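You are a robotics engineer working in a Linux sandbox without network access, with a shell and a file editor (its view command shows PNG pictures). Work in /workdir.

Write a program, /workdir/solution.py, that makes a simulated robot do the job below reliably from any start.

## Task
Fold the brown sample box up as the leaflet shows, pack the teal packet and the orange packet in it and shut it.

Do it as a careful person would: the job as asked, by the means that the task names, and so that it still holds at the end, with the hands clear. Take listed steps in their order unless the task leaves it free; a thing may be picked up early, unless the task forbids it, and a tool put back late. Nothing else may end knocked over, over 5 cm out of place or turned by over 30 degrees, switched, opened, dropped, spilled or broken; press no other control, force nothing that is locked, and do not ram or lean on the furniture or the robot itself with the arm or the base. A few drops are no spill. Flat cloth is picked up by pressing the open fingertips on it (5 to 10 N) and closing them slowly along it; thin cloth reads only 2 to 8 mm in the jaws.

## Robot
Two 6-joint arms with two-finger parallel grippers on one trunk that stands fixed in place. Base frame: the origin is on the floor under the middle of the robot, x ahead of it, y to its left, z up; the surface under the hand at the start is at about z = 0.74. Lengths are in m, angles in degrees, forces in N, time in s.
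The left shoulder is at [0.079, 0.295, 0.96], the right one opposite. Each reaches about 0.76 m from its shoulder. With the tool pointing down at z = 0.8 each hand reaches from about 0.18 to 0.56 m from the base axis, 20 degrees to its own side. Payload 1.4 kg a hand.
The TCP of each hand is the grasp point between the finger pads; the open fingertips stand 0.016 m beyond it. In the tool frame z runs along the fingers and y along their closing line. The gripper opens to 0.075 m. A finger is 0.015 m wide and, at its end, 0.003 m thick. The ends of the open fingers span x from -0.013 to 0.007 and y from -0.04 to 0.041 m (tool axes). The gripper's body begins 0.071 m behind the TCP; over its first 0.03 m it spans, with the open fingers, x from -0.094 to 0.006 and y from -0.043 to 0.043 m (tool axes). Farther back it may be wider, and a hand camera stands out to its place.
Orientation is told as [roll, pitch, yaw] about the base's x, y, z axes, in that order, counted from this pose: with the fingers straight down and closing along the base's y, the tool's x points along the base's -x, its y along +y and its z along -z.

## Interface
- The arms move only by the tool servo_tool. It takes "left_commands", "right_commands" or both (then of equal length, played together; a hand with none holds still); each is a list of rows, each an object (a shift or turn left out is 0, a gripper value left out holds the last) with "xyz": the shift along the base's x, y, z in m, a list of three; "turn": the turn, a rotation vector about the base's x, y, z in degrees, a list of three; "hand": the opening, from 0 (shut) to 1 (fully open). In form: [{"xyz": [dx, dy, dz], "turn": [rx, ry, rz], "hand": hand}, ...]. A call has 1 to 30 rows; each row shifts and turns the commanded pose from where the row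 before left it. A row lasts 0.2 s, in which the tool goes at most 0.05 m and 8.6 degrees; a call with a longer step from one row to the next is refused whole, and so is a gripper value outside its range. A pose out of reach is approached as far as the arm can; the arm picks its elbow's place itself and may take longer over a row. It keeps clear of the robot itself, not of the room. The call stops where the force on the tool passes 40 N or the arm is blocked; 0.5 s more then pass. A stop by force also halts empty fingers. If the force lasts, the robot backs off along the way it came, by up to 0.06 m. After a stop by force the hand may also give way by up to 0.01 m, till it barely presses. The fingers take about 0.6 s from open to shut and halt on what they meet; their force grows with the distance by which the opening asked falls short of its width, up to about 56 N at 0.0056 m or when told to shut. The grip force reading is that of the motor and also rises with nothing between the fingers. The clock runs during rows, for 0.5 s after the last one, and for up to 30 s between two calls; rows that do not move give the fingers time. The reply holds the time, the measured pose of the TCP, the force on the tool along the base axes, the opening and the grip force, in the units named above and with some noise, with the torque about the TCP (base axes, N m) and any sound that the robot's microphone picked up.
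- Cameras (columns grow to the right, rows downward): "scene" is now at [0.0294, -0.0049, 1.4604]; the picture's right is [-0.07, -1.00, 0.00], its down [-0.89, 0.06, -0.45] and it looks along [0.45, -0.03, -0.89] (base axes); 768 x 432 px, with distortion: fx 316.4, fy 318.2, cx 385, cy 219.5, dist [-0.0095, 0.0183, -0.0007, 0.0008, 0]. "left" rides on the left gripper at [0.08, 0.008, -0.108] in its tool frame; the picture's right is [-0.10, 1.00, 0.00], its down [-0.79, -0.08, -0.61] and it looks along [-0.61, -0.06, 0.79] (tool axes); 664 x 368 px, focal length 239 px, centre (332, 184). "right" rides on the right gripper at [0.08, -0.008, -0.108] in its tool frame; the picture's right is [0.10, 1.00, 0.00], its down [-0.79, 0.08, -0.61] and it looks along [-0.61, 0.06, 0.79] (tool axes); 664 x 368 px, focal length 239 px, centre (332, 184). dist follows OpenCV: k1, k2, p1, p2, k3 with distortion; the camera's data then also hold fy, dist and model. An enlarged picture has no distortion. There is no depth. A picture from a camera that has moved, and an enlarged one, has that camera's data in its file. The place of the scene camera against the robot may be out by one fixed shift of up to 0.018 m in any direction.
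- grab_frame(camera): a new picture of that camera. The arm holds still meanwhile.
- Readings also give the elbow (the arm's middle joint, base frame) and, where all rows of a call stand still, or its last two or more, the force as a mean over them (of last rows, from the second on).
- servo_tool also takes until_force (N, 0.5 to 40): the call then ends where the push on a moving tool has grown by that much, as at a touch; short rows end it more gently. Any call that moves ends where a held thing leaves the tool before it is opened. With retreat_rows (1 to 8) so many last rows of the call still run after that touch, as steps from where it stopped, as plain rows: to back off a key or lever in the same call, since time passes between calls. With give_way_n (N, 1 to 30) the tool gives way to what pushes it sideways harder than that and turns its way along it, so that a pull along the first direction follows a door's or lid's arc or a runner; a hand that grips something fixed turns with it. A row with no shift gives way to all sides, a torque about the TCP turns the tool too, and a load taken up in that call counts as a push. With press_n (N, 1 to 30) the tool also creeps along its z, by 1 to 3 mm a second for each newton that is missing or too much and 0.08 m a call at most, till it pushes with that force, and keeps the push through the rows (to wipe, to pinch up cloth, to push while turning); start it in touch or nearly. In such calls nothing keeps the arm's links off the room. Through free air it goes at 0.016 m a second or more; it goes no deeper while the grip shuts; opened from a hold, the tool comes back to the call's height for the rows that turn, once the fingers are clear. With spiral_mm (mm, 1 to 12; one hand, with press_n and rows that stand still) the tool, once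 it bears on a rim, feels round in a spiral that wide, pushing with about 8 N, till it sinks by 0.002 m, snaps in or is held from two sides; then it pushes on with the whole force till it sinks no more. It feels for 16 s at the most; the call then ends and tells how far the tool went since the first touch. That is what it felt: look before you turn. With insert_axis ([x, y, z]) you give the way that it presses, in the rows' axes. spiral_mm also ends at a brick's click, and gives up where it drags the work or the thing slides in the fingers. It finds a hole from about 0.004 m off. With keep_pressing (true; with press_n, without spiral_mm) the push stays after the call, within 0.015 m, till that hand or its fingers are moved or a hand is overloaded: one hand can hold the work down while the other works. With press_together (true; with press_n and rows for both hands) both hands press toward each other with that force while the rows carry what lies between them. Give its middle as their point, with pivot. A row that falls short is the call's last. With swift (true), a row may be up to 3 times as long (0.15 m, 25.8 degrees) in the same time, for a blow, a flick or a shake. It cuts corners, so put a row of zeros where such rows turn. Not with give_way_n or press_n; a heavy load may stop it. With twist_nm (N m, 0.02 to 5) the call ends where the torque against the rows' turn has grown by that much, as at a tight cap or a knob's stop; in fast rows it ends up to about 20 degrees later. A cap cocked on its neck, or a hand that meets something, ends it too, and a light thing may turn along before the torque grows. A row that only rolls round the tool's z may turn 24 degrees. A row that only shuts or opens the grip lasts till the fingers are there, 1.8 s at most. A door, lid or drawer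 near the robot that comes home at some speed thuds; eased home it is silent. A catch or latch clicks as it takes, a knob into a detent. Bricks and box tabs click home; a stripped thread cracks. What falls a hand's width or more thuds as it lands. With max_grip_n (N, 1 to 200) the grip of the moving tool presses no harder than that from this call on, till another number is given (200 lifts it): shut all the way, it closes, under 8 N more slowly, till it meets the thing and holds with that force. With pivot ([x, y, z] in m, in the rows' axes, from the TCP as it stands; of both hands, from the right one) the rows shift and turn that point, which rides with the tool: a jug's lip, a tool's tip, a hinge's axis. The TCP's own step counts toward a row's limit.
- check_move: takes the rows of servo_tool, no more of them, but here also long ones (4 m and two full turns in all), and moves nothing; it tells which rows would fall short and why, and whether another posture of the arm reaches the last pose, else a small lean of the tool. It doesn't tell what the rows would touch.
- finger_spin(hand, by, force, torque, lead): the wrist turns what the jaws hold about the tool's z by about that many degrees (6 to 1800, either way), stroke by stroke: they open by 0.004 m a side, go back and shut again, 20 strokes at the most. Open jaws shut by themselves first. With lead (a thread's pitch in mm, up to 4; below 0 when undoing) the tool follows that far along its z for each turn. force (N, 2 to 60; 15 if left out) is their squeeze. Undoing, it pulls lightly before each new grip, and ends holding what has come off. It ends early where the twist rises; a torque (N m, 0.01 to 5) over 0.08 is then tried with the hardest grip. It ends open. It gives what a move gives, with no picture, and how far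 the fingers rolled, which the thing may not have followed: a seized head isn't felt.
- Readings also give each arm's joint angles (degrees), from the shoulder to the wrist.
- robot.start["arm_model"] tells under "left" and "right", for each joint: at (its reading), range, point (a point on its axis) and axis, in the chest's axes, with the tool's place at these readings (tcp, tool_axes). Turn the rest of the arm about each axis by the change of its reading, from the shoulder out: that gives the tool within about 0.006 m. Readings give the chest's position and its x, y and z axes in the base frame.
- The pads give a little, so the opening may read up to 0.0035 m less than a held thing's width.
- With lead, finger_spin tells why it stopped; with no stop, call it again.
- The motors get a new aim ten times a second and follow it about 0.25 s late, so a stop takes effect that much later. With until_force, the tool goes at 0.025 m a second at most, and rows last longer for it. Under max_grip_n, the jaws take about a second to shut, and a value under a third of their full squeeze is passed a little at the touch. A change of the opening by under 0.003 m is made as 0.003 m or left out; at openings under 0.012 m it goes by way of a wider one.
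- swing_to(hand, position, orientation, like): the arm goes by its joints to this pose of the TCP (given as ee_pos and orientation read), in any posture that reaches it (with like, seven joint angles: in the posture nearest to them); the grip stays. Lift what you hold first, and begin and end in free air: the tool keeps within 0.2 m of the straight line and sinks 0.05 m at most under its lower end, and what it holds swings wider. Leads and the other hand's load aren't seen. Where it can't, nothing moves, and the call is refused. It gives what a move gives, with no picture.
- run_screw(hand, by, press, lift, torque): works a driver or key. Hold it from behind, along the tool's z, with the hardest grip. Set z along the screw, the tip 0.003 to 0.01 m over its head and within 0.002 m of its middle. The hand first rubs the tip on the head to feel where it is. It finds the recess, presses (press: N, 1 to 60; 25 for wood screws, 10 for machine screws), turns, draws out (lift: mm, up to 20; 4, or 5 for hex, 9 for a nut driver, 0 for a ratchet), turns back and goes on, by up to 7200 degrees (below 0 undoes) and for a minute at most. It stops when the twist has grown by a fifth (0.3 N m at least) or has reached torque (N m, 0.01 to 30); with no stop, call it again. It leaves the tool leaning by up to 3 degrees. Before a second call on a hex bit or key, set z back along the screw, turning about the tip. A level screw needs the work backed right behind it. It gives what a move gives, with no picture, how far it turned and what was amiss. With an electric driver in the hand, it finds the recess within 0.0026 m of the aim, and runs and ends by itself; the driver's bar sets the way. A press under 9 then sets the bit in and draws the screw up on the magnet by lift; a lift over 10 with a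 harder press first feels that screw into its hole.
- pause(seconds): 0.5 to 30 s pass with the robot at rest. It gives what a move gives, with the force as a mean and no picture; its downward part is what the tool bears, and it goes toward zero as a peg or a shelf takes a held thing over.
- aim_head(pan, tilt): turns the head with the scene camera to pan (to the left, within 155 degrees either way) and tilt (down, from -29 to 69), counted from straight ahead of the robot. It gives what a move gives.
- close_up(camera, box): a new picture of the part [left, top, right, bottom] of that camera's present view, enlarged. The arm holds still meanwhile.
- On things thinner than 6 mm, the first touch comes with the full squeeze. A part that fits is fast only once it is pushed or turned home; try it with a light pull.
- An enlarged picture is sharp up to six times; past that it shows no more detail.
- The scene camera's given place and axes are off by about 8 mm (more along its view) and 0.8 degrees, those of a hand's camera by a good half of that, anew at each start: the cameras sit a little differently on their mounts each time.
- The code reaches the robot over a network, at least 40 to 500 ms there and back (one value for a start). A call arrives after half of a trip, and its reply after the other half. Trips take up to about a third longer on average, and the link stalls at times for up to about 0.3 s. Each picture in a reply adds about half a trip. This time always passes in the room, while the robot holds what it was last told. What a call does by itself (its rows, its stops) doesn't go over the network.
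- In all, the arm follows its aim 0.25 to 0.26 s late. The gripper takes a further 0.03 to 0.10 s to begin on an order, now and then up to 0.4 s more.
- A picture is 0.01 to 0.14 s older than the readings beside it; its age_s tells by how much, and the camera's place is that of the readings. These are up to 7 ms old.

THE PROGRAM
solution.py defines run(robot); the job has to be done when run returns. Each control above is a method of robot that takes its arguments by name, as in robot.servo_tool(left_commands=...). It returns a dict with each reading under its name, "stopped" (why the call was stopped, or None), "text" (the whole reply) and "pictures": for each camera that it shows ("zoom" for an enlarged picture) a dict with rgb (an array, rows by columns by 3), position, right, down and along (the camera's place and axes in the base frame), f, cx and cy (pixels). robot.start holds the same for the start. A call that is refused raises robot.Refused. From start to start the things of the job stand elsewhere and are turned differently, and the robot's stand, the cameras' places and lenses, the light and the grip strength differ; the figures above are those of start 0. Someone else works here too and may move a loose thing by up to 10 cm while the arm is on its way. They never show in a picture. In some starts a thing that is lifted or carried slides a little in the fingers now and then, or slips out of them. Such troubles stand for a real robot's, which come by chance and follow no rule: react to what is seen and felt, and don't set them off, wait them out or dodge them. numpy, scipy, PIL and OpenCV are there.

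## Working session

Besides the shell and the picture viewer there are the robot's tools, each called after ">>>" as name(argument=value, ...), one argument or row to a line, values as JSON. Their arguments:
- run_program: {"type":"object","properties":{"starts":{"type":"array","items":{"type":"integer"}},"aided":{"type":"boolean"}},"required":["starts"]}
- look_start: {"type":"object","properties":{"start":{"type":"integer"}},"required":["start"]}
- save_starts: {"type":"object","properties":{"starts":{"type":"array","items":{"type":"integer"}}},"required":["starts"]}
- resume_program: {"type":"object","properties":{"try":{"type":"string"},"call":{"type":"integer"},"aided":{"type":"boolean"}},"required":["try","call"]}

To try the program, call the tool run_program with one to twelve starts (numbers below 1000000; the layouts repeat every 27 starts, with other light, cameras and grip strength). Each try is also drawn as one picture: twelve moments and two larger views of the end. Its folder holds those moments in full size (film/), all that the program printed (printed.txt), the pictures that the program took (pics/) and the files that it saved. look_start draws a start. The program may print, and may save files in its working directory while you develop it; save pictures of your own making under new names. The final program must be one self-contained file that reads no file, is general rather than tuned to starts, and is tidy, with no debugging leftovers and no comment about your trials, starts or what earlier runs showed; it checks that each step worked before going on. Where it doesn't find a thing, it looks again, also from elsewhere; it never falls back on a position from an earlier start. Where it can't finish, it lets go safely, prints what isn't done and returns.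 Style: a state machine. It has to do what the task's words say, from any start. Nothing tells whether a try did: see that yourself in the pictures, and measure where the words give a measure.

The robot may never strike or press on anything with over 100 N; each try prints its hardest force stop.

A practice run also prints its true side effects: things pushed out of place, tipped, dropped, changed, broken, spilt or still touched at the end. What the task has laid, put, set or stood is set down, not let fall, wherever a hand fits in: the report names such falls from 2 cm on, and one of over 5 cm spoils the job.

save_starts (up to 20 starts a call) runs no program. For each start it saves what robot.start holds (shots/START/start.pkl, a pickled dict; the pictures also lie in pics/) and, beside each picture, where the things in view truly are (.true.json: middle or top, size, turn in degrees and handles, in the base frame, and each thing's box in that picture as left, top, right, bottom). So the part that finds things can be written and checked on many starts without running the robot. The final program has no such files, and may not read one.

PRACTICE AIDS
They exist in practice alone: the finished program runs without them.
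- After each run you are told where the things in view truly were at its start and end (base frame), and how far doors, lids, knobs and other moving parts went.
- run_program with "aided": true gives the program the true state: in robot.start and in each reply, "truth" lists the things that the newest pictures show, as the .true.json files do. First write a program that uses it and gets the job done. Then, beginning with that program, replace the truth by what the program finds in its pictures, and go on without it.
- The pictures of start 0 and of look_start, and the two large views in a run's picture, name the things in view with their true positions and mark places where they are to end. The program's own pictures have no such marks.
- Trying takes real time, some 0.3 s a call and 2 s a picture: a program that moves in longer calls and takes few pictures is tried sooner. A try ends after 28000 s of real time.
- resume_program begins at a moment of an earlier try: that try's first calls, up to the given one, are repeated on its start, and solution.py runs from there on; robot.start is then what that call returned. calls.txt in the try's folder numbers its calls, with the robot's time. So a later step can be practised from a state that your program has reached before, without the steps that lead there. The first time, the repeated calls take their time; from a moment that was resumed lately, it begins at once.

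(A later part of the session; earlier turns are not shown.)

```bash
cd /workdir && cat src/f_rig.py src/g_plan.py
```

```text
# ---------------------------------------------------------------- keeping clear

TRUNK = np.array([[x, y, z] for x in (-0.1, 0.145) for y in (-0.36, 0.36) for z in (0.86, 0.9)])
TRUNK_FRONT = 0.165
ROOMY = 0.02
ELBOW_ROOM = 0.012
NOTHING = np.zeros((0, 3))


class Obstacles:
    """The table, the robot's trunk, a cloud of points on the things and one on the other arm."""

    def __init__(self, corner, points=NOTHING, rival=NOTHING):
        self.corner, self.points, self.rival = corner, points, rival

    def plus(self, *clouds):
        return Obstacles(self.corner, np.vstack([self.points, *clouds]), self.rival)

    def beside(self, arm, postures, opening):
        """With that arm in each of these postures."""
        bodies = [body for joints in postures for body in arm.bodies(joints, opening)]
        return Obstacles(self.corner, self.points, np.vstack([self.rival, *bodies]))

    def above_table(self, points):
        return np.max([points[:, 2] - TABLE, self.corner[0] - points[:, 0], self.corner[1] - points[:, 1]], axis=0)

    def gaps(self, arm, joints, opening):
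        """How far the fingers, and the rest of the arm, keep clear."""
        pose, links = arm.pose_of(joints), arm.links(joints)
        skin = hand_skin(pose, opening)
        fixed = np.minimum(self.above_table(skin), skin[:, 0] - TRUNK_FRONT)
        count = 2 * len(FINGER_SKIN)
        beyond = np.minimum(self.above_table(links), (links - TRUNK[-1])[:, ::2].max(1)) - LINK_RADII
        found = [(fixed[:count].min(), min(fixed[count:].min(), beyond.min()))]
        for points, room in ((self.points, 0.0), (self.rival, ELBOW_ROOM)):
            fingers, body = hand_gaps(pose, opening, points)
            found.append((fingers - room, min(body, (cdist(points, links) - LINK_RADII).min(initial=1.0)) - room))
        return np.min(found, axis=0)

    def gap(self, arm, joints, opening):
        return min(self.gaps(arm, joints, opening))


def route(arm, goal, obstacles, opening):
    """A path of joints from where the arm is to the goal that keeps clear of the obstacles."""
    ends = [(arm.pose_of(q), obstacles.gap(arm, q, opening)) for q in (arm.wanted, goal)]
    rng = np.random.default_rng(0)

    def clear(joints, care):
        pose = arm.pose_of(joints)
        needed = min(care * ROOMY, *(gap - 2 * MM + care * 0.15 * max(0.0, pose.apart(end)[0] - 0.01) for end, gap in ends))
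        return obstacles.gap(arm, joints, opening) > needed

    def above(pose, joints, daring):
        lifted = arm.joints_for(pose.back(rng.uniform(0, 0.08)) + UP * rng.uniform(0, 0.14)
                                + rng.normal(0, 0.08 * daring, 3))
        if spare(lifted) < 2:
            lifted = joints - [0, rng.uniform(4, 25), 0, 0, 0, 0]
        return np.clip(lifted + rng.normal(0, 8 * daring, 6), LOWEST + 2, HIGHEST - 2)

    found = []
    for attempt in range(1500):
        stations = [arm.wanted, goal]
        if attempt:
            stations[1:1] = [above(pose, q, min(1.0, attempt / 200)) for (pose, _), q in zip(ends, stations)]
        if attempt > 30 and attempt % 2:
            stations.insert(2, np.clip((stations[1] + stations[2]) / 2 + rng.normal([0, -20, 0, 0, 0, 0], 15),
                                       LOWEST + 2, HIGHEST - 2))
        path = np.vstack([steps(a, b, 1.5)[1:] for a, b in zip(stations, stations[1:])])
        if all(clear(q, np.interp(attempt, [400, 1200], [1.0, 0.4])) for q in rng.permutation(path)):
            found.append(path)
        if found and (not attempt or attempt > 400 or len(found) == 3):
            break
    if not found:
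        raise Trouble(f"no free way for the {arm.name} arm")
    return min(found, key=len)


# ---------------------------------------------------------------- driving the robot

class Rig:
    """The robot with its two arms and three cameras, in true coordinates."""

    def __init__(self, robot):
        self.robot = robot
        self.left, self.right = self.arms = Arm("left", robot.start), Arm("right", robot.start)
        self.head_mount = Pose()
        self.greys = {}
        self.clicks = 0

    def other(self, arm):
        return self.left if arm is self.right else self.right

    def call(self, name, **arguments):
        try:
            reply = getattr(self.robot, name)(**arguments)
        except self.robot.Refused as refusal:
            raise Trouble(f"{name} was refused: {refusal}") from None
        if "left_ee_pos" in reply:
            for arm in self.arms:
                arm.take(reply)
        self.clicks += sum(line.count("click") for line in reply["text"].splitlines() if line.startswith("heard"))
        return reply

    def play(self, rows, **options):
        """Run each arm's rows together."""
        count = max(map(len, rows.values()))
        rows = {arm: own + [{"xyz": [0, 0, 0]}] * (count - len(own)) for arm, own in rows.items()}
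        for first in range(0, count, 30):
            reply = self.call("servo_tool", **options,
                              **{arm.name + "_commands": own[first:first + 30] for arm, own in rows.items()})
            if reply["stopped"] or "out of reach" in reply["text"]:
                for arm in self.arms:
                    if arm in rows:
                        arm.forget_aim()
                    elif reply["stopped"]:
                        arm.aim = arm.read
                        self.call("servo_tool", **{arm.name + "_commands": arm.rows_to(arm.wanted)})
                why = reply["stopped"] or "out of reach"
                raise (Slipped if "held thing" in why else Trouble)(f"a move was cut short ({why})")

    def drive(self, paths, pace=1.0, openings=None):
        """Lead each arm along its path of joints, all ending together; pace 1 is about 0.15 m a second."""
        paths = {arm: np.vstack([arm.wanted, path]) for arm, path in paths.items()}
        lengths = {}
        for arm, path in paths.items():
            poses = [arm.pose_of(q) for q in path]
            strides = np.array([a.apart(b) for a, b in zip(poses, poses[1:])]) / [0.03, 6.0]
            strides = np.maximum(strides.max(1), np.abs(np.diff(path, axis=0)).max(1) / 7)
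            lengths[arm] = np.cumsum([0, *(strides + 1e-6)])
        count = math.ceil(max(length[-1] for length in lengths.values()) / pace)
        rows = {}
        for arm, path in paths.items():
            marks = np.linspace(0, lengths[arm][-1], count + 1)[1:]
            stations = np.column_stack([np.interp(marks, lengths[arm], joint) for joint in path.T])
            rows[arm] = [row for q in stations for row in arm.rows_to(q)]
            if openings and openings.get(arm, arm.opening) != arm.opening:
                widths = steps(arm.opening, openings[arm], 6 * MM)
                for row, width in zip(np.linspace(0, len(rows[arm]) - 1, len(widths)).astype(int), widths):
                    rows[arm][row]["hand"] = width / WIDE
                arm.opening = openings[arm]
        self.play(rows)

    def follow(self, arm, poses, pace=0.5, opening=None):
        """Lead the tool in straight lines through the poses."""
        self.drive({arm: arm.path_through(poses)}, pace, None if opening is None else {arm: opening})

    def together(self, keys, pace=0.25):
        """Lead each tool straight to its pose and opening, even if something leaves the fingers."""
        with suppress(Slipped):
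            self.drive({arm: arm.path_through([pose]) for arm, (pose, _) in keys.items()}, pace,
                       {arm: opening for arm, (_, opening) in keys.items()})

    def settle(self, arm, within=1.0 * MM):
        """Take out what the arm, in free air, has fallen short of its goal."""
        for _ in range(4):
            distance, angle = arm.pose.apart(arm.goal)
            if distance < within and angle < 700 * within:
                break
            arm.learn_lag()
            self.play({arm: arm.rows_to(arm.wanted)})

    def insist(self, arm, poses, ways=np.eye(3), most=0.03, within=2.5 * MM):
        """Get through the poses against what resists in these directions, aiming at most so far beyond them."""
        lead, ways = np.zeros(3), np.array(ways)
        for pose in poses:
            for _ in range(4):
                with suppress(Slipped):
                    self.follow(arm, [pose + lead], 0.3)
                short, before = ways @ (pose.p - arm.pose.p) @ ways, lead
                lead = capped(lead + capped(1.2 * short, 0.012), most)
                if np.linalg.norm(short) < within or np.linalg.norm(lead - before) < 2 * MM:
                    break

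    def grip(self, arm, opening, **options):
        arm.opening = opening
        self.play({arm: [{"hand": opening / WIDE}, {"xyz": [0, 0, 0]}]}, **options)

    def squeeze(self, arm, opening, force):
        """Close the fingers on something that gives, till they have come to rest."""
        self.grip(arm, opening, max_grip_n=force)
        for _ in range(6):
            before = arm.width
            self.wait(1)
            if before - arm.width < 0.3 * MM:
                break

    def wait(self, seconds):
        for part in np.diff(steps(0, seconds, 30)):
            self.call("pause", seconds=float(part))

    def swing(self, arm, joints):
        """Go by the robot's own joint move, which also sets what the motors are told."""
        pose = arm.chain(joints)[3]
        orientation = Rotation.from_matrix(pose.R @ np.diag([-1.0, 1.0, -1.0])).as_euler("xyz", degrees=True)
        self.call("swing_to", hand=arm.name, position=pose.p.tolist(), orientation=orientation.tolist())
        arm.aim, arm.wanted, arm.way = pose, joints, np.zeros(6)

    def view(self, camera, box=None):
        """A new picture with its camera put in its true place."""
        if box is None:
            picture = self.call("grab_frame", camera=camera)["pictures"][camera]
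        else:
            picture = self.call("close_up", camera=camera, box=[int(v) for v in box])["pictures"]["zoom"]
        view = View(picture, self.greys.get(camera, (0.0, 0.05)))
        self.greys.setdefault(camera, view.grey)
        view.arm = next((arm for arm in self.arms if arm.name == camera), None)
        view.given = view.arm.read.inverse() @ view.camera if view.arm else view.camera
        view.joints = view.arm.joints if view.arm else None
        view.place(self.camera_of(view))
        if view.arm:
            view.play = view.arm.play_of(view.position)
        own = len(FINGER) * 2 + 1
        view.hide_behind([TRUNK] + [body for arm in self.arms
                                    for body in arm.bodies(arm.joints, arm.width)[:own if arm is view.arm else None]])
        return view

    def camera_of(self, view):
        if view.arm is None:
            return view.given @ self.head_mount
        return view.arm.pose_of(view.joints) @ view.given @ view.arm.mount


class Calibration:
    """Finds the errors of the joints' readings and of the cameras' mounts from views of the blank lying still."""

    ARM_DOUBT = [1.0, 2.0, 2.0, 3.0, 3.0, 3.0] + [0.004] * 3 + [0.01] * 3
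    DOUBT = np.array(2 * ARM_DOUBT + [0.009] * 3 + [0.012] * 3 + [0.05, 0.05, 10.0])
    SLACK = np.diag([0.7 * MM] * 3 + [0.003] * 3) ** 2

    def __init__(self, rig, carton):
        self.rig, self.first, self.carton = rig, carton, carton
        self.state = np.zeros(len(self.DOUBT))
        self.sightings = {}

    def put(self, state):
        values = state * self.DOUBT
        for arm, own in zip(self.rig.arms, (values[:12], values[12:24])):
            arm.errors, arm.mount = own[:6], Pose(own[6:9], twist(own[9:]))
        self.rig.head_mount = Pose(values[24:27], twist(values[27:30]))
        return Pose(self.first.pose.p + [*values[30:32], 0], turn(UP, values[32]) @ self.first.pose.R)

    def misfit(self, state):
        blank, misses = self.put(state), []
        for view, (camera, seen, weight) in self.sightings.items():
            expected = camera @ self.rig.camera_of(view).inverse() @ blank
            miss = weight @ np.concatenate([expected.p - seen.p, cv2.Rodrigues(expected.R @ seen.R.T)[0][:, 0]])
            misses.append(miss / (1 + miss @ miss / 40) ** 0.35)
        return np.concatenate([state, *misses])

    def sight(self, view, reaches):
        """Fit the blank in one view; tells whether it was found there."""
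        view.place(self.rig.camera_of(view))
        fit = max((Fit(self.carton, [view], {"shift": 0.02, "turn": 5}, r) for r in (reaches, (4, 3, 2, 1.5, 1.5))),
                  key=lambda fit: fit.match)
        self.sightings.pop(view, None)
        if fit.match > 0.2 and fit.count > 25:
            weight = np.linalg.cholesky(np.linalg.inv(fit.covariance[:6, :6] + self.SLACK)).T
            self.sightings[view] = view.camera, fit.carton.pose, weight
        return view in self.sightings

    def solve(self):
        self.state = least_squares(self.misfit, self.state, method="lm", xtol=1e-4, ftol=1e-5).x
        self.carton = Carton(self.put(self.state))


# ---------------------------------------------------------------- choosing grips

PINCHED = 3 * MM
AJAR = 34 * MM
RUN_UP = 0.045
HOVER = 12


class Pinch:
    """The fingers on both faces of a panel, with their tips out (mm) from its crease and along it from its middle.

    They point at the crease but for the lean (degrees); flip tells which way round the hand is.
    """

    def __init__(self, arm, name, out, along, lean, flip):
        panel = PANELS[name]
        self.arm, self.name, self.choice = arm, name, (out, int(along), int(lean), flip)
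        pointing = panel.axis * math.sin(math.radians(lean)) - panel.outward * math.cos(math.radians(lean))
        self.local = tips_at(panel.pivot + (panel.outward * out + panel.axis * along) * MM, axes(pointing, flip * UP))

    def on(self, carton):
        return carton.frames[self.name] @ self.local

    def entry(self, standing, first):
        """The pose for the first carton, shifted so that the panel, as it stands, lies midway between the fingers."""
        pose = self.on(first)
        return pose + pose.R[:, 1] * (pose.R[:, 1] @ (self.on(standing).p - pose.p))

    def sweep(self, standing, plan):
        """The joints by which the arm takes this pinch and leads the carton through the plan."""
        poses = [self.entry(standing, plan[0]).back(RUN_UP)] + [self.on(carton) for carton in through(plan, 25)]
        return [joints for joints in map(self.arm.joints_for, poses) if joints is not None]

    def clear_of(self, carton):
        """The points of the carton that these fingers must not touch."""
        flat = [n for n in carried_by(self.name) if n == self.name or abs(carton.angles[n]) < 12]
        return carton.dots([n for n in NAMES if n not in flat])


def pinches(arm, name, outs, alongs, leans):
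    return [Pinch(arm, name, *choice) for choice in itertools.product(outs, alongs, leans, (1, -1))]


class Stroke:
    """A way for the fingertips over a thing.

    Each key holds their x, y and z (mm) in its frame, their tilt about its x (degrees) and their opening (mm).
    """

    def __init__(self, arm, keys, R):
        self.arm, self.keys, self.R = arm, keys, R

    def on(self, frame):
        return [(frame @ tips_at(np.array([x, y, z]) * MM, turn(ACROSS, tilt) @ self.R), opening * MM)
                for x, y, z, tilt, opening in self.keys]

    def sweep(self, frame):
        return [self.arm.joints_for(pose) for pose, _ in self.on(frame)[::1 + len(self.keys) // 8]]

    def rate(self, frame, obstacles, floor=0.0):
        return ease(self.arm, [(pose, opening, obstacles) for pose, opening in self.on(frame)], floor)


def strokes(arms, keys, leans=(0, -15, 15, -30, 30)):
    """The stroke with the fingers closing along the thing's y, by either hand, either way round and leaning sideways."""
    return [Stroke(arm, keys, turn(ALONG, lean) @ axes(-UP, flip * ALONG))
            for lean in leans for arm in arms for flip in (1, -1)]


def downward(leans):
    """Tool axes all round that lean so many degrees from straight down."""
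    return [turn(toward(way), lean) @ axes(-UP, toward(spin))
            for lean in leans for way in range(0, 360 if lean else 1, 45) for spin in range(0, 360, 45)]


def pins(arms, spots, shift=(0, 0), leans=(0, 15, 28)):
    """The ways down onto one of the spots (mm) with shut fingers, and up again after a shift."""
    return [Stroke(arm, [(x, y, z + HOVER, 0, 0), (x + shift[0], y + shift[1], z + 30, 0, 0)], R)
            for R in downward(leans) for arm in arms for x, y, z in spots]


def ease(arm, stages, floor=-9.0):
    """How safely (1 or more is ample, 0 is at a limit) the arm passes stages of pose, opening and obstacles.

    The rating is given up once it falls under the floor.
    """
    score, path = 2.0, []
    for pose, _, _ in stages:
        path.append(arm.joints_for(pose))
        score = min(score, spare(path[-1]) / 8)
        if score <= floor:
            return score
    for joints, (_, opening, obstacles) in zip(path, stages):
        fingers, body = obstacles.gaps(arm, joints, opening)
        score = min(score, (fingers - HALF) / 0.004, (body - HALF) / 0.012)
        if score <= floor:
            break
    return score


def easiest(options, rate, enough=1.2):
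    """The first option rated as enough, or else the best one, with its rating."""
    best, top = None, -1.0
    for option in options:
        score = rate(option, top)
        if score > top:
            best, top = option, score
            if top >= enough:
                break
    return best, top


def best_pinch(options, cartons, obstacles, standing=None, enough=1.2):
    """The easiest pinch that leads the carton through these states, after being taken on the standing one."""
    cartons = through(cartons, 9)
    checked = [*cartons[-1:0:-3], cartons[0]]
    during = [obstacles.plus(options[0].clear_of(carton)) for carton in checked]
    before = standing and obstacles.plus(standing.dots())
    released = cartons[-1].bent({options[0].name: min(cartons[-1].angles[options[0].name], 100)})

    def rate(pinch, floor):
        score = min(2.0, 0.5 + spare(pinch.arm.joints_for(pinch.on(released).back(RUN_UP))) / 8)
        for carton in checked + cartons:
            score = min(score, spare(pinch.arm.joints_for(pinch.on(carton))) / 8)
            if score <= floor:
                return score
        stages = [(pinch.on(carton), PINCHED, rest) for carton, rest in zip(checked, during)]
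        if standing:
            entry = pinch.entry(standing, cartons[0])
            stages += [(entry.back(way), AJAR, before) for way in (0, RUN_UP / 2, RUN_UP)]
        return min(score, ease(pinch.arm, stages, floor))

    return easiest(options, rate, enough)


def best_stroke(options, frame, obstacles, enough=1.2):
    return easiest(options, lambda stroke, floor: stroke.rate(frame, obstacles, floor), enough)


def best_helper(helps, arm, postures, opening, frame, around):
    """The easiest stroke for the other hand while this arm is in these postures."""
    return best_stroke([stroke for stroke in helps if stroke.arm is not arm], frame, around.beside(arm, postures, opening))


def best_team(leads, helps, frame, around, spared=(NOTHING, NOTHING), also=lambda lead: 2.0):
    """The easiest two strokes for the two hands at once, each clear of its own points, and their rating."""
    helpers = {}

    def rate(stroke, floor):
        score = stroke.rate(frame, around.plus(spared[0]), floor)
        if score > max(floor, 0.0):
            helpers[stroke], room = best_helper(helps, stroke.arm, stroke.sweep(frame), stroke.keys[0][4] * MM,
                                                frame, around.plus(spared[1]))
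            score = min(score, room)
        return min(score, also(stroke)) if score > max(floor, 0.0) else score

    lead, score = easiest(leads, rate, 0.9)
    return lead, helpers.get(lead), score
```

```bash
cd /workdir && cat src/a_head.py src/c_model.py src/e_find.py
```

```text
import itertools
import math
from collections import Counter
from contextlib import suppress

import cv2
import numpy as np
from scipy.optimize import least_squares
from scipy.spatial import ConvexHull, cKDTree
from scipy.spatial.distance import cdist
from scipy.spatial.transform import Rotation

ACROSS, ALONG, UP = np.eye(3)
TABLE = 0.74
MM = 0.001


class Trouble(Exception):
    """A step did not go as planned."""


class Slipped(Trouble):
    """What was between the fingers has left them."""


# ---------------------------------------------------------------- geometry

def unit(v):
    v = np.asarray(v, float)
    return v / np.linalg.norm(v)


def capped(v, most):
    return v * min(1.0, most / (np.linalg.norm(v) + 1e-9))


def twist(vector):
    return cv2.Rodrigues(np.array(vector, float))[0]


def twist_of(R):
    return Rotation.from_matrix(R).as_rotvec()


def turn(axis, degrees):
    return twist(unit(axis) * np.radians(degrees))


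def heading(v):
    return np.degrees(np.arctan2(v[1], v[0]))


def toward(degrees):
    return turn(UP, degrees)[:, 0]


def wrap(degrees):
    return (degrees + 180.0) % 360.0 - 180.0


def axes(z, y):
    """Tool axes with the fingers along z, closing as nearly along y as can be."""
    z = unit(z)
    y = unit(y - z * (z @ np.asarray(y, float)))
    return np.column_stack([np.cross(y, z), y, z])


def steps(start, end, size):
    """Even steps of at most that size, with both ends."""
    return np.linspace(start, end, 1 + max(1, math.ceil(np.abs(np.subtract(end, start)).max() / size)))


class Pose:
    """A place with axes, or the rigid motion that leads there."""

    def __init__(self, p=(0, 0, 0), R=np.eye(3)):
        self.p, self.R = np.array(p, float), np.array(R, float)

    @classmethod
    def about(cls, point, axis, degrees):
        R = turn(axis, degrees)
        return cls(point - R @ point, R)

    def __call__(self, points):
        return np.asarray(points) @ self.R.T + self.p

    def __matmul__(self, other):
        return Pose(self(other.p), self.R @ other.R)

    def __add__(self, shift):
        return Pose(self.p + shift, self.R)

    def inverse(self):
        return Pose(-self.p @ self.R, self.R.T)

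    def back(self, distance):
        return self + -distance * self.R[:, 2]

    def apart(self, other):
        """Distance (m) and angle (degrees) to another pose."""
        cosine = ((self.R * other.R).sum() - 1) / 2
        return np.linalg.norm(self.p - other.p), math.degrees(math.acos(min(1.0, max(-1.0, cosine))))

    def line_to(self, other, size=8 * MM):
        """Poses along the straight way to another, without this one."""
        distance, angle = self.apart(other)
        spin = twist_of(other.R @ self.R.T)
        return [Pose(self.p + (other.p - self.p) * t, twist(spin * t) @ self.R)
                for t in steps(0, 1, 1 / max(distance / size, angle / 4, 1))[1:]]

# ---------------------------------------------------------------- the carton

HALF = 1.5 * MM


class Panel:
    """One flat part of the blank. Its outline (mm) starts and ends at its hinge."""

    def __init__(self, parent, outward, outline):
        self.parent = parent
        self.outline = np.array([[x, y, 0.0] for x, y in outline]) * MM
        self.pivot = (self.outline[0] + self.outline[-1]) / 2
        self.outward = np.array([*outward, 0.0])
        self.axis = np.cross(self.outward, UP)
        hull = cv2.convexHull(np.float32(outline))[:, 0] * MM
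        along = np.roll(hull, -1, 0) - hull
        self.normals = along[:, ::-1] * [1, -1] / np.linalg.norm(along, axis=1)[:, None]
        self.offsets = (self.normals * hull).sum(1)
        low, high = self.outline.min(0), self.outline.max(0)
        grid = np.array([[x, y, 0.0] for x in steps(low[0], high[0], 7 * MM) for y in steps(low[1], high[1], 7 * MM)])
        rim = [steps(a, b, 5 * MM) for a, b in zip(self.outline, self.outline[1:])]
        self.dots = np.vstack([grid[self.covers(grid, -MM)], *rim])

    def covers(self, flat, rim=0.0):
        return (flat[:, :2] @ self.normals.T - self.offsets).max(1) < rim


def blank():
    """The blank with x to its right, y toward the lid and the middle of the base at the origin."""
    def even(half):
        return half + [(-x, y) for x, y in half[::-1]]

    panels = {"base": Panel(None, (0, 0), even([(71.5, -61.5), (71.5, 61.5)]))}
    for s, tag in ((1, "+"), (-1, "-")):
        def sided(points):
            return [(s * x, y) for x, y in points]

        side = "side" + tag
        panels[side] = Panel("base", (s, 0), sided([(71.5, -58.3), (118.5, -58.3), (118.5, 58.3), (71.5, 58.3)]))
        panels["front ear" + tag] = Panel(side, (0, -1), sided(
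            [(74.1, -58.3), (74.1, -117.6), (106.5, -117.6), (116.8, -98), (116.8, -58.3)]))
        panels["back ear" + tag] = Panel(side, (0, 1), sided(
            [(74.1, 58.3), (74.1, 114), (106.8, 114), (116.8, 94), (116.8, 58.3)]))
    panels["front"] = Panel("base", (0, -1), even([(72.6, -61.5), (72.6, -109.6)]))
    panels["top"] = Panel("front", (0, -1), even([(68.3, -109.6), (68.3, -116.5)]))
    panels["inner"] = Panel("top", (0, -1), even(
        [(65.3, -116.5), (65.3, -161.5), (56, -161.5), (54, -164.5), (23.5, -164.5), (21.5, -161.5)]))
    panels["back"] = Panel("base", (0, 1), even([(71.1, 61.5), (71.1, 109.6)]))
    panels["lid"] = Panel("back", (0, 1), even([(67.2, 109.6), (67.2, 222.7)]))
    panels["flap"] = Panel("lid", (0, 1), even([(61.5, 222.7), (50.6, 262.3)]))
    for s, tag in ((1, "+"), (-1, "-")):
        panels["wing" + tag] = Panel("lid", (s, 0), [(s * x, y) for x, y in [
            (67.2, 115.8), (74.2, 117.4), (83.2, 123.4), (93.3, 136.4), (106.5, 160.5), (106.5, 200.7), (67.2, 216)]])
    return panels


PANELS = blank()
NAMES = list(PANELS)
HINGES = NAMES[1:]
SIDES, WINGS = ["side+", "side-"], ["wing+", "wing-"]
EARS = ["back ear-", "back ear+", "front ear-", "front ear+"]
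SLOTS = [np.array([[s * 20.7, -57, 0], [s * 57, -57, 0], [s * 57, -52.4, 0], [s * 20.7, -52.4, 0]]) * MM
         for s in (1, -1)]


def carried_by(name):
    """The panel and all that hangs on it."""
    found = [name]
    for other in NAMES:
        if PANELS[other].parent in found:
            found.append(other)
    return found


class Carton:
    """Where the base lies and how far (degrees) each crease is folded."""

    def __init__(self, pose, angles=None):
        self.pose = pose
        self.angles = {**dict.fromkeys(HINGES, 0.0), **(angles or {})}
        self.frames = {"base": pose}
        for name in HINGES:
            panel = PANELS[name]
            self.frames[name] = self.frames[panel.parent] @ Pose.about(panel.pivot, panel.axis, self.angles[name])

    @classmethod
    def lying(cls, x, y, yaw, angles=None):
        return cls(Pose([x, y, TABLE + HALF], turn(UP, yaw)), angles)

    @property
    def yaw(self):
        return heading(self.pose.R[:, 0])

    @property
    def tilt(self):
        return math.degrees(math.acos(min(1.0, self.pose.R[2, 2])))

    @property
    def gape(self):
        """How far (degrees) the lid stands above the level of the base."""
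        return 180 - self.angles["back"] - self.angles["lid"]

    def bent(self, angles):
        return Carton(self.pose, {**self.angles, **angles})

    def moved(self, motion):
        return Carton(motion @ self.pose, self.angles)

    def at(self, x, y, z=0.0):
        return self.on("base", x, y, z)

    def on(self, name, x, y, z=0.0):
        """The place in the room of a point (mm) given on the flat blank."""
        return self.frames[name](np.array([x, y, z]) * MM)

    def hinge(self, name):
        """The middle and the axis of a crease in the room."""
        return self.frames[name](PANELS[name].pivot), self.frames[name].R @ PANELS[name].axis

    def corners(self, names=NAMES):
        return np.vstack([self.frames[n](PANELS[n].outline) for n in names])

    def dots(self, names=NAMES):
        return np.vstack([self.frames[n](PANELS[n].dots) for n in names])

    def pitched(self, y, degrees):
        """Tipped about the line across the blank at y (mm); above 0 the front rises."""
        return self.moved(Pose.about(self.at(0, y), -self.pose.R[:, 0], degrees))

    def laid(self):
        return Carton.lying(*self.pose.p[:2], self.yaw, self.angles)

    def resting(self, tipped):
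        """On the table with its back crease where it is: on its base, or tipped onto its back wall."""
        flat = self.laid()
        flat = flat.moved(Pose((self.at(0, 61.5) - flat.at(0, 61.5)) * [1, 1, 0]))
        return flat.pitched(61.5, self.angles["back"]) if tipped else flat


def between(start, end, share=1.0, size=20.0):
    """Cartons along the way from one to another, some millimetres or degrees apart."""
    spin = twist_of(end.pose.R @ start.pose.R.T)
    a, b = (np.array(list(carton.angles.values())) for carton in (start, end))
    distance, angle = start.pose.apart(end.pose)
    span = max(distance / MM / 2, angle, np.abs(b - a).max(), 1.0)
    return [Carton(Pose(start.pose.p + (end.pose.p - start.pose.p) * t, twist(spin * t) @ start.pose.R),
                   dict(zip(HINGES, a + (b - a) * t))) for t in steps(0, share, size / span)]


def through(cartons, size=20.0):
    return cartons[:1] + [c for a, b in zip(cartons, cartons[1:]) for c in between(a, b, size=size)[1:]]


# ---------------------------------------------------------------- finding things

CELL = 4 * MM
MAP_X, MAP_Y = np.arange(0.0, 1.1, CELL), np.arange(-0.6, 0.7, CELL)
MAP = np.dstack([*np.meshgrid(MAP_X, MAP_Y, indexing="ij"), np.full((len(MAP_X), len(MAP_Y)), TABLE)])
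PACKET = np.array([48, 75, 18]) * MM
PACKET_CORNERS = np.array(list(itertools.product((-0.5, 0.5), repeat=3))) * PACKET
PACKET_DOTS = np.array(list(itertools.product(*(steps(-h, h, 10 * MM) for h in PACKET / 2))))
COLOURS = ("teal", "orange")


def from_above(view, layer):
    """A layer of the view drawn on the map of the table's plane, and where the view shows that plane."""
    pixels = view.project(MAP.reshape(-1, 3))[0].reshape(*MAP.shape[:2], 2)
    return view.read(layer, pixels), view.shows(pixels) & (view.read(view.screen, pixels) > 5)


def brown_places(carton, view, turns, reach=2.0):
    """For each of these turns of the carton, how well and where within reach it covers the brown of the view best."""
    card, shown = from_above(view, view.card)
    margin, found = 90, []
    padded = cv2.copyMakeBorder(np.float32((card - 0.5) * shown), *[margin] * 4, cv2.BORDER_CONSTANT)
    near = np.linalg.norm((MAP - carton.pose.p)[..., :2], axis=2) < reach
    for angle in turns:
        turned = carton.moved(Pose.about(carton.pose.p, UP, angle))
        shape = np.zeros((2 * margin + 1,) * 2, np.float32)
        for name in NAMES:
            shadow = view.onto(view.project(turned.corners([name]))[0], TABLE) - carton.pose.p
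            cv2.fillPoly(shape, [np.int32(np.round(shadow[:, 1::-1] / CELL + margin))], 1.0)
        match = cv2.matchTemplate(padded, 2 * shape - cv2.dilate(shape, np.ones((11, 11))), cv2.TM_CCORR)
        cell = np.unravel_index(np.where(near, match, -np.inf).argmax(), match.shape)
        found.append((match[cell], turned.moved(Pose((MAP[cell] - carton.pose.p) * [1, 1, 0]))))
    return [place for _, place in sorted(found, key=lambda pair: -pair[0])]


def brown_guesses(carton, view):
    """Where in the whole view the carton may lie, one guess for each way round."""
    places = brown_places(carton, view, range(0, 360, 4))
    return [places[0], next(place for place in places if place.pose.apart(places[0].pose)[1] > 90)]


def scanned(carton, views, name, doubt):
    """The carton with this crease at the angle that the views bear out best.

    The narrow top of the front wall is taken to be bent as much as the inner wall.
    """
    names = [name] if name == "front" and "inner" in doubt else carried_by(name)

    def bent(angle):
        return carton.bent(dict.fromkeys(["top", name] if name == "inner" else [name], angle))

    def rate(angle):
        shown = evidence(bent(angle), views, names=names, slack=2.5)
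        return shown - min(0.7 * ((angle - carton.angles[name]) / doubt[name]) ** 2, 3.0)

    return bent(max(range(-8, 117, 3), key=rate))


def measured(expected, views, doubt):
    """The best fit of a carton that is expected so; the first view is that of the scene camera."""
    doubt = {"shift": (0.015, 0.015, 0), "turn": (0, 0, 6), "drift": 1.0, **doubt}
    creases = [name for name in HINGES if doubt.get(name, 0) > 4]

    def fit_from(guess):
        fit = Fit(Fit(guess, views[:1], doubt, (14, 9, 6, 4)).carton, views, doubt, (10, 7, 4, 3))
        guess = Carton(fit.carton.pose, expected.angles)
        for name in creases:
            guess = scanned(guess, views, name, doubt)
        return Fit(guess, views, {**doubt, **dict.fromkeys(creases, 4)}, (7, 5, 3, 2, 1.5, 1.5))

    fits = [fit_from(expected)]
    guess = brown_places(fits[0].carton, views[0], range(-32, 33, 4), 0.14)[0]
    if np.dot(guess.pose.apart(fits[0].carton.pose), [100, 0.1]) > 1:
        fits.append(fit_from(guess))
    return max(fits, key=lambda fit: fit.evidence)


def table_corner(view, carton):
    """The x of the table's front edge and the y of its right edge, from where its light top ends."""
    light = from_above(view, view.tint[..., 0])[0]
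    middle = carton.at(0, 0)

    def edge(strip, places, low, high):
        rise = np.percentile(strip[4:] - strip[:-4], 60, axis=1)
        rise = np.where((places[2:-2] > low) & (places[2:-2] < high), np.maximum(rise, 0), 0)
        near = np.abs(np.arange(len(rise)) - rise.argmax()) < 5
        return np.average(places[2:-2][near], weights=rise[near] ** 2 + 1e-9)

    right = edge(light[(MAP_X > 0.32) & (MAP_X < 0.5)].T, MAP_Y, middle[1] - 0.45, middle[1])
    front = edge(light[:, (MAP_Y > right) & (MAP_Y < 0.3)], MAP_X, 0.1, middle[0])
    return front, right


def other_things(view, corner, known):
    """Points on all that stands on the table besides the known bodies, taken as half as tall as it looks long."""
    tint, shown = from_above(view, view.tint)
    light = np.uint8(np.clip(tint[..., 0] * 45, 0, 255))
    odd = np.abs(np.float32(light) - cv2.medianBlur(light, 31)) > 0.33 * 45
    odd |= np.linalg.norm(tint[..., 1:], axis=2) > 0.3
    covered = np.zeros(odd.shape, np.uint8)
    for body in known:
        flat = view.onto(view.project(body)[0], TABLE)
        cv2.fillConvexPoly(covered, cv2.convexHull(np.int32((flat - MAP[0, 0])[:, 1::-1] / CELL)), 1)
    odd &= shown & (cv2.dilate(covered, np.ones((9, 9))) == 0)
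    odd &= (MAP[..., 0] > corner[0] + 0.03) & (MAP[..., 1] > corner[1] + 0.02)
    odd = cv2.morphologyEx(np.uint8(odd), cv2.MORPH_CLOSE, np.ones((9, 9)))
    points = [np.zeros((0, 3))]
    for contour in cv2.findContours(odd, cv2.RETR_EXTERNAL, cv2.CHAIN_APPROX_NONE)[0]:
        rim = MAP[contour[::3, 0, 1], contour[::3, 0, 0]]
        if cv2.contourArea(contour) > 20:
            away = np.linalg.norm((rim - view.position)[:, :2], axis=1)
            height = np.clip(np.ptp(rim[:, 0]) * (view.position[2] - TABLE) / away.min() / 2, 0.04, 0.35)
            points += [rim[away < away.min() + 0.15] + z * UP for z in steps(0.01, height, 0.025)]
    points = np.vstack(points)
    return points[points[:, 0] < 0.9]


def packet_mask(view, colour):
    red, yellow = view.tint[..., 1], view.tint[..., 2]
    mask = (red < -0.4) & (np.abs(yellow) < 0.2) if colour == "teal" else (red > 0.47) & (yellow > 0.4)
    return cv2.medianBlur(np.uint8(mask & (view.screen > 5)), 3)


def boxed_at(view, colour, carton):
    """The middle, on the carton's base, of what shows of a packet between its walls, or None."""
    pixels = np.argwhere(packet_mask(view, colour))[:, ::-1]
    top = view.onto(pixels, TABLE + 2 * HALF + PACKET[2])
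    local = carton.pose.inverse()(top)
    inside = (np.abs(local[:, :2]) < [68 * MM, 58 * MM]).all(1)
    sight = view.position - top[inside]
    area = (view.project(top[inside])[1] ** 3 / sight[:, 2]).sum() / view.f.prod()
    return local[inside].mean(0) if area > 0.4 * PACKET[0] * PACKET[1] else None


def find_packet(view, colour, floor=TABLE):
    """The pose of a packet that lies flat at that height, from the outline of its colour, or None."""
    mask = cv2.morphologyEx(packet_mask(view, colour), cv2.MORPH_CLOSE, np.ones((5, 5)))
    ways = np.array([toward(a)[:2] for a in range(0, 360, 10)])
    best = (2.0 * MM, None)
    for contour in cv2.findContours(mask, cv2.RETR_EXTERNAL, cv2.CHAIN_APPROX_NONE)[0]:
        rim = np.float64(contour[:, 0])
        flat = view.onto(rim, floor + PACKET[2])
        area = cv2.contourArea(cv2.convexHull(np.float32(flat[:, :2]))) / (PACKET[0] * PACKET[1])
        if not 0.6 < area < 2.2 or not view.shows(rim, 1).all():
            continue
        extent = (rim @ ways.T).max(0) + 0.5
        scale = view.project(flat.mean(0))[1][0] / view.f[0]

        def lying(x):
            return Pose([x[0], x[1], floor + PACKET[2] / 2], turn(UP, x[2]))

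        def misfit(x):
            return ((view.project(lying(x)(PACKET_CORNERS))[0] @ ways.T).max(0) - extent) * scale - x[3]

        for yaw in (0, 60, 120):
            fit = least_squares(misfit, [*flat.mean(0)[:2], yaw, 0], x_scale=[MM, MM, 1, MM], loss="soft_l1", f_scale=MM)
            error = np.abs(fit.fun).mean() + max(0.0, abs(fit.x[3]) - 2 * MM - scale) / 2
            if error < best[0]:
                best = (error, lying(fit.x))
    return best[1]
```

```bash
cd /workdir && cat dev/build.py dev/harness.py 2>/dev/null; ls dev
```

```text
#!/usr/bin/env python3
"""build.py [final] [truth] [ck=FILE] [goto=STATE] [stop=STATE] [x=EXTRA.py]"""
import sys,glob,base64,zlib
a=dict((x.split('=')+[True])[:2] for x in sys.argv[1:])
s=''.join(open(f).read() for f in sorted(glob.glob('/workdir/src/*.py')))
if 'final' not in a:
    r=[]
    for c in a['ck'].split(',') if 'ck' in a else []:
        d,n=c.split('/');d=glob.glob(f'/workdir/runs/{d}*')[0];f=glob.glob(f'{d}/ck_{int(n):04d}*')[-1]
        t=[float(l.split()[1]) for l in open(d+'/calls.txt') if l.split()[0]==n][0];print(f,t)
        r.append((t,base64.b64encode(zlib.compress(open(f,'rb').read())).decode()))
    s+=f"\nMAXT={a.get('maxt',3)}\nRESUME={r!r}\nGOTO={a.get('goto')!r}\nSTOP={a.get('stop')!r}\n"+open('/workdir/dev/harness.py').read()
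    if 'x' in a: s+='\n'+open(a['x']).read()
compile(s,'solution.py','exec');open('/workdir/solution.py','w').write(s)


# ======================= dev harness
import pickle, sys, types, base64, zlib, traceback, io, time
Arm.drift=np.zeros(6)
_print=print;LOGF=[None]
def print(*a,loud=False,**k):
    if LOGF[0]: _print(*a,file=LOGF[0],flush=True)
    if loud or not LOGF[0]: _print(*a,**k)
np.set_printoptions(precision=3, suppress=True, linewidth=220)
TN={'side+':'right side','side-':'left side','front ear+':'right front ear','front ear-':'left front ear','back ear+':'right back ear','back ear-':'left back ear','front':'front wall','top':'wall top','inner':'inner wall','back':'back wall','lid':'lid','flap':'lid flap','wing+':'right lid wing','wing-':'left lid wing'}
SHORT={n:''.join(w[0] for w in n.rstrip('+-').split())+(n[-1] if n[-1] in '+-' else '') for n in HINGES};SHORT['flap']='fl'
_m=types.ModuleType('sol');sys.modules['sol']=_m
for _k,_v in list(globals().items()):
    if isinstance(_v,type) and _v.__module__==Pose.__module__ and _k!='Pose': _v.__module__='sol';setattr(_m,_k,_v)
Pose.__module__='sol';_m.Pose=Pose
def _getstate(v): return {k:x for k,x in v.__dict__.items() if k not in('tint','card','layers')}
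def _setstate(v,d):
    v.__dict__.update(d)
    pic={'rgb':v.rgb,'right':v.R[:,0],'down':v.R[:,1],'along':v.R[:,2],'position':v.position,'f':v.f[0],'fy':v.f[1],'cx':v.middle[0]+.5,'cy':v.middle[1]+.5}
    w=View(pic,v.grey);v.tint,v.card,v.layers=w.tint,w.card,w.layers
View.__getstate__=_getstate;View.__setstate__=_setstate
class Spy:
    def __init__(s,robot,n=0,truth=None):
        s.robot,s.n,s.truth,s.start,s.Refused=robot,n,truth or {},robot.start,robot.Refused;s.fresh=set();s.last=robot.start;s.see(robot.start)
    def see(s,r):
        if 'truth' in r: s.fresh=set()
        for o in r.get('truth',[]): k=o['name'].replace('brown sample box ','');s.truth[k]=o;s.fresh.add(k)
    def __getattr__(s,name):
        def f(**a):
            r=getattr(s.robot,name)(**a);s.n+=1;s.see(r)
            if 'left_ee_pos' in r: s.last=r
            extra=[l for l in r['text'].split('\n') if any(w in l.lower() for w in('sound','click','thud','reach','short','stop','heard')) and 'stops so far' not in l]
            if r['stopped'] or extra: print('   !!',s.n,name,[e[:70] for e in extra] or r['stopped'])
            return r
        return f
def true_carton(spy,guess):
    T=spy.truth
    if 'brown sample box' not in T: return guess
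    ang={n:T[t]['now'] if t in T else guess.angles[n] for n,t in TN.items()}
    b=T['brown sample box'];A=[np.zeros(3)];B=[np.array(b['centre'])];a=[];bb=[]
    for n in('side+','side-','front','back'):
        if TN[n] in spy.fresh:
            o=T[TN[n]];A.append(PANELS[n].pivot);B.append(np.array(o['pivot']));a.append(PANELS[n].axis*.08);bb.append(np.array(o['axis'])*.08)
    if len(A)<3: return Carton.lying(*b['centre'][:2],b['yaw'],ang)
    A,B=np.array(A),np.array(B)
    R=Rotation.align_vectors(np.vstack([B-B.mean(0),bb]),np.vstack([A-A.mean(0),a]))[0].as_matrix()
    p=B.mean(0)-R@A.mean(0)
    if b['tilt']<.7 and p[2]<.7425: return Carton.lying(*p[:2],heading(R[:,0]),ang)
    return Carton(Pose(p,R),ang)
def tell(c): return f"({c.pose.p[0]*1e3:.0f},{c.pose.p[1]*1e3:.0f}) yaw {c.yaw:.1f} "+(f'tilt {c.tilt:.0f} ' if c.tilt>.5 else '')+' '.join(f'{SHORT[n]}={a:.0f}' for n,a in c.angles.items() if abs(a)>1.5 and not(c.angles['inner']>93 and n[0] in 'sfti' and n!='flap' or c.angles['back']>25 and 'ear' in n))
JOB=[None]
def T(): return tell(true_carton(JOB[0].rig.robot,JOB[0].carton)) if JOB[0].rig.robot.truth else ''
def say(*a): print(f' [{JOB[0].rig.robot.n}]',*a)
def after(cls,name,f):
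    old=getattr(cls,name)
    def new(self,*a,**k):
        r=old(self,*a,**k);f(self,r,*a,**k);return r
    new.__name__=name;setattr(cls,name,new)
_take=Bench.take
def take(s,r,*a,**k): say('pinch',r.arm.name,r.name,r.choice);return _take(s,r,*a,**k)
Bench.take=take
_carry=Bench.carry
def carry(s,goal,*a): say('carry to',goal.pose.p[:2],round(goal.yaw));_carry(s,goal,*a)
Bench.carry=carry
after(Rig,'wait',lambda s,r,t:t>1 and say('held',t,T()))
after(Rig,'squeeze',lambda s,r,arm,o,f:say('squeezed',o,arm.width,s.robot.last[arm.name+'_grip_force'],[round(true_carton(s.robot,JOB[0].carton).angles[n],1) for n in('front','top','inner')]))
after(Rig,'insist',lambda s,r,arm,p,*a,**k:say('insist',((arm.pose.p-p[-1].p)@JOB[0].carton.pose.R/MM).round(),'lead',round(np.linalg.norm(arm.goal.p-p[-1].p)/MM),T()))
def _cal_done(c):
    v=c.state*c.DOUBT
    print('  cal',len(c.sightings),'L',v[:6].round(1),(v[6:9]*1e3).round(1),'R',v[12:18].round(1),(v[18:21]*1e3).round(1),'head',(v[24:27]*1e3).round(1),'miss',np.linalg.norm(c.misfit(c.state)[33:].reshape(-1,6),axis=1).round(1))
CAL=[None]
after(Job,'calibrate',lambda s,r:(_cal_done(CAL[0]),say('blank',tell(s.carton),'| T',T()),pickle.dump((CAL[0].sightings,CAL[0].state,true_carton(s.rig.robot,s.carton)),open('cal.pkl','wb'))))
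def hands(job):
    for a in job.rig.arms:
        print('    ',a.name[0],'err',((a.pose.p-a.goal.p)*1e3).round(1),np.degrees(twist_of(a.pose.R@a.goal.R.T)).round(1),'w',a.width,'F',job.rig.robot.last[a.name+'_contact_force'])
def diff(c,t,names=()):
    d=(c.pose.p-t.pose.p)*1e3
    return f'{d[0]:.1f} {d[1]:.1f} {wrap(c.yaw-t.yaw):.1f}'+(f' TILT {c.tilt:.0f}/{t.tilt:.0f}' if abs(c.tilt-t.tilt)>2 else '')+''.join(f' {SHORT[n]}={c.angles[n]:.0f}/{t.angles[n]:.0f}' for n in HINGES if n in names or abs(c.angles[n]-t.angles[n])>3.5)
_measure=Job.measure
def measure(job,views,doubt):
    spy=job.rig.robot;t=true_carton(spy,job.carton);e=job.carton
    pickle.dump((views,e,(doubt,),{'locked':job.locked,'held':[bool(h) for h in job.held.values()]},t,set(spy.fresh)),open(f'obs_{spy.n:04d}.pkl','wb'))
    fit=_measure(job,views,doubt);d=fit.carton.pose.apart(e.pose)
    tips=' '.join(v.arm.name[0]+str(((v.arm.chain(v.joints+v.arm.errors+q)[3].p-v.arm.chain(v.joints+v.arm.errors)[3].p)*1e3).round().astype(int)).replace(' ',',') for v,q in zip(views[1:],fit.drifts[1:]) if np.abs(q).max()>.05)
    if spy.truth: print(f' [{spy.n}] look m={fit.match:.2f}/{fit.count:.0f} moved {d[0]*1e3:.0f},{d[1]:.0f} err',diff(fit.carton,t,[n for n in doubt if doubt[n]>3]),tips)
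    else: print(f' [{spy.n}] look m={fit.match:.2f}/{fit.count:.0f} moved {d[0]*1e3:.0f},{d[1]:.0f}',tell(fit.carton),tips)
    return fit
Job.measure=measure
_cal=Calibration.__init__
def cal_init(s,rig,carton):
    _cal(s,rig,carton);CAL[0]=s
Calibration.__init__=cal_init
TRUE0=[None]
def save(job,label):
    spy=job.rig.robot;job.rig.robot=None;ov=job.overview
    if ov is not None:
        job.overview=types.SimpleNamespace(**{k:getattr(ov,k) for k in('camera','position','R','f','middle','size')})
    pickle.dump((job,label,spy.n,spy.truth),open(f'ck_{spy.n:04d}_{label}.pkl','wb'));job.rig.robot=spy;job.overview=ov
    print(f"=== {spy.n} t={spy.last['time_s']:.0f} real={time.time()-T0:.0f} {label}",T())
def load(robot):
    job,label,n,truth=pickle.loads(zlib.decompress(base64.b64decode(min(RESUME,key=lambda r:abs(r[0]-robot.start['time_s']))[1])));job.rig.robot=Spy(robot,n,truth)
    ov=View.__new__(View);ov.__dict__.update(job.overview.__dict__);job.overview=ov
    fresh=Job(robot)
    for k,v in fresh.__dict__.items(): job.__dict__.setdefault(k,v)
    for k,v in fresh.rig.__dict__.items(): job.rig.__dict__.setdefault(k,v)
    return job,label
T0=time.time()
def run(robot):
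    LOGF[0]=open('log.txt','w')
    if RESUME: job,label=load(robot);state=getattr(job,GOTO or label)
    else: job=Job(Spy(robot));state=job.survey
    JOB[0]=job;trail=[];troubles=0
    try:
        while state:
            name=state.__name__
            def spied():
                try: return state()
                except Trouble as e:
                    print(f'TROUBLE [{job.rig.robot.n}] {name}:',str(e)[:150],[f.name for f in traceback.extract_tb(sys.exc_info()[2])][2:],loud=True);hands(job);raise
            spied.__name__=name
            state=job.step(spied)
            if name!='decide': trail.append(name)
            if state!=job.decide: save(job,state.__name__ if state else 'end')
            troubles+=state==job.recover
            if state and state.__name__==STOP or troubles>MAXT: break
    except Exception:
        e=sys.exc_info();print('CRASH',repr(e[1])[:200],[f'{f.name}:{f.lineno}' for f in traceback.extract_tb(e[2])][1:],loud=True);hands(job)
    print('END',job.rig.robot.n,f'real={time.time()-T0:.0f}',' '.join(f'{k}x{n}' if n>1 else k for k,n in[(k,len(list(g))) for k,g in itertools.groupby(trail)]),'|',tell(job.carton),'gape',round(job.carton.gape,1),loud=True)
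_settle=Rig.settle
def settle(rig,arm,within=1.0*MM):
    _settle(rig,arm,within);d,a=arm.pose.apart(arm.goal)
    if d>within+1.5*MM: print(f'   ?? settle {arm.name} left {d*1e3:.1f}mm {a:.1f}deg',(arm.joints-arm.wanted).round(1))
Rig.settle=settle
body.py
build.py
dry.py
dv.py
e1.py
e2.py
e3.py
e4.py
e5.py
e6.py
e7.py
e8.py
e9.py
gapfit.py
harness.py
lay.py
layouts.pkl
lib.py
mk.sh
mkstock.py
off.py
rect.py
s1.py
stock
tr.py
v4.py
vo.py
vt.py
x.py
x_close.py
```

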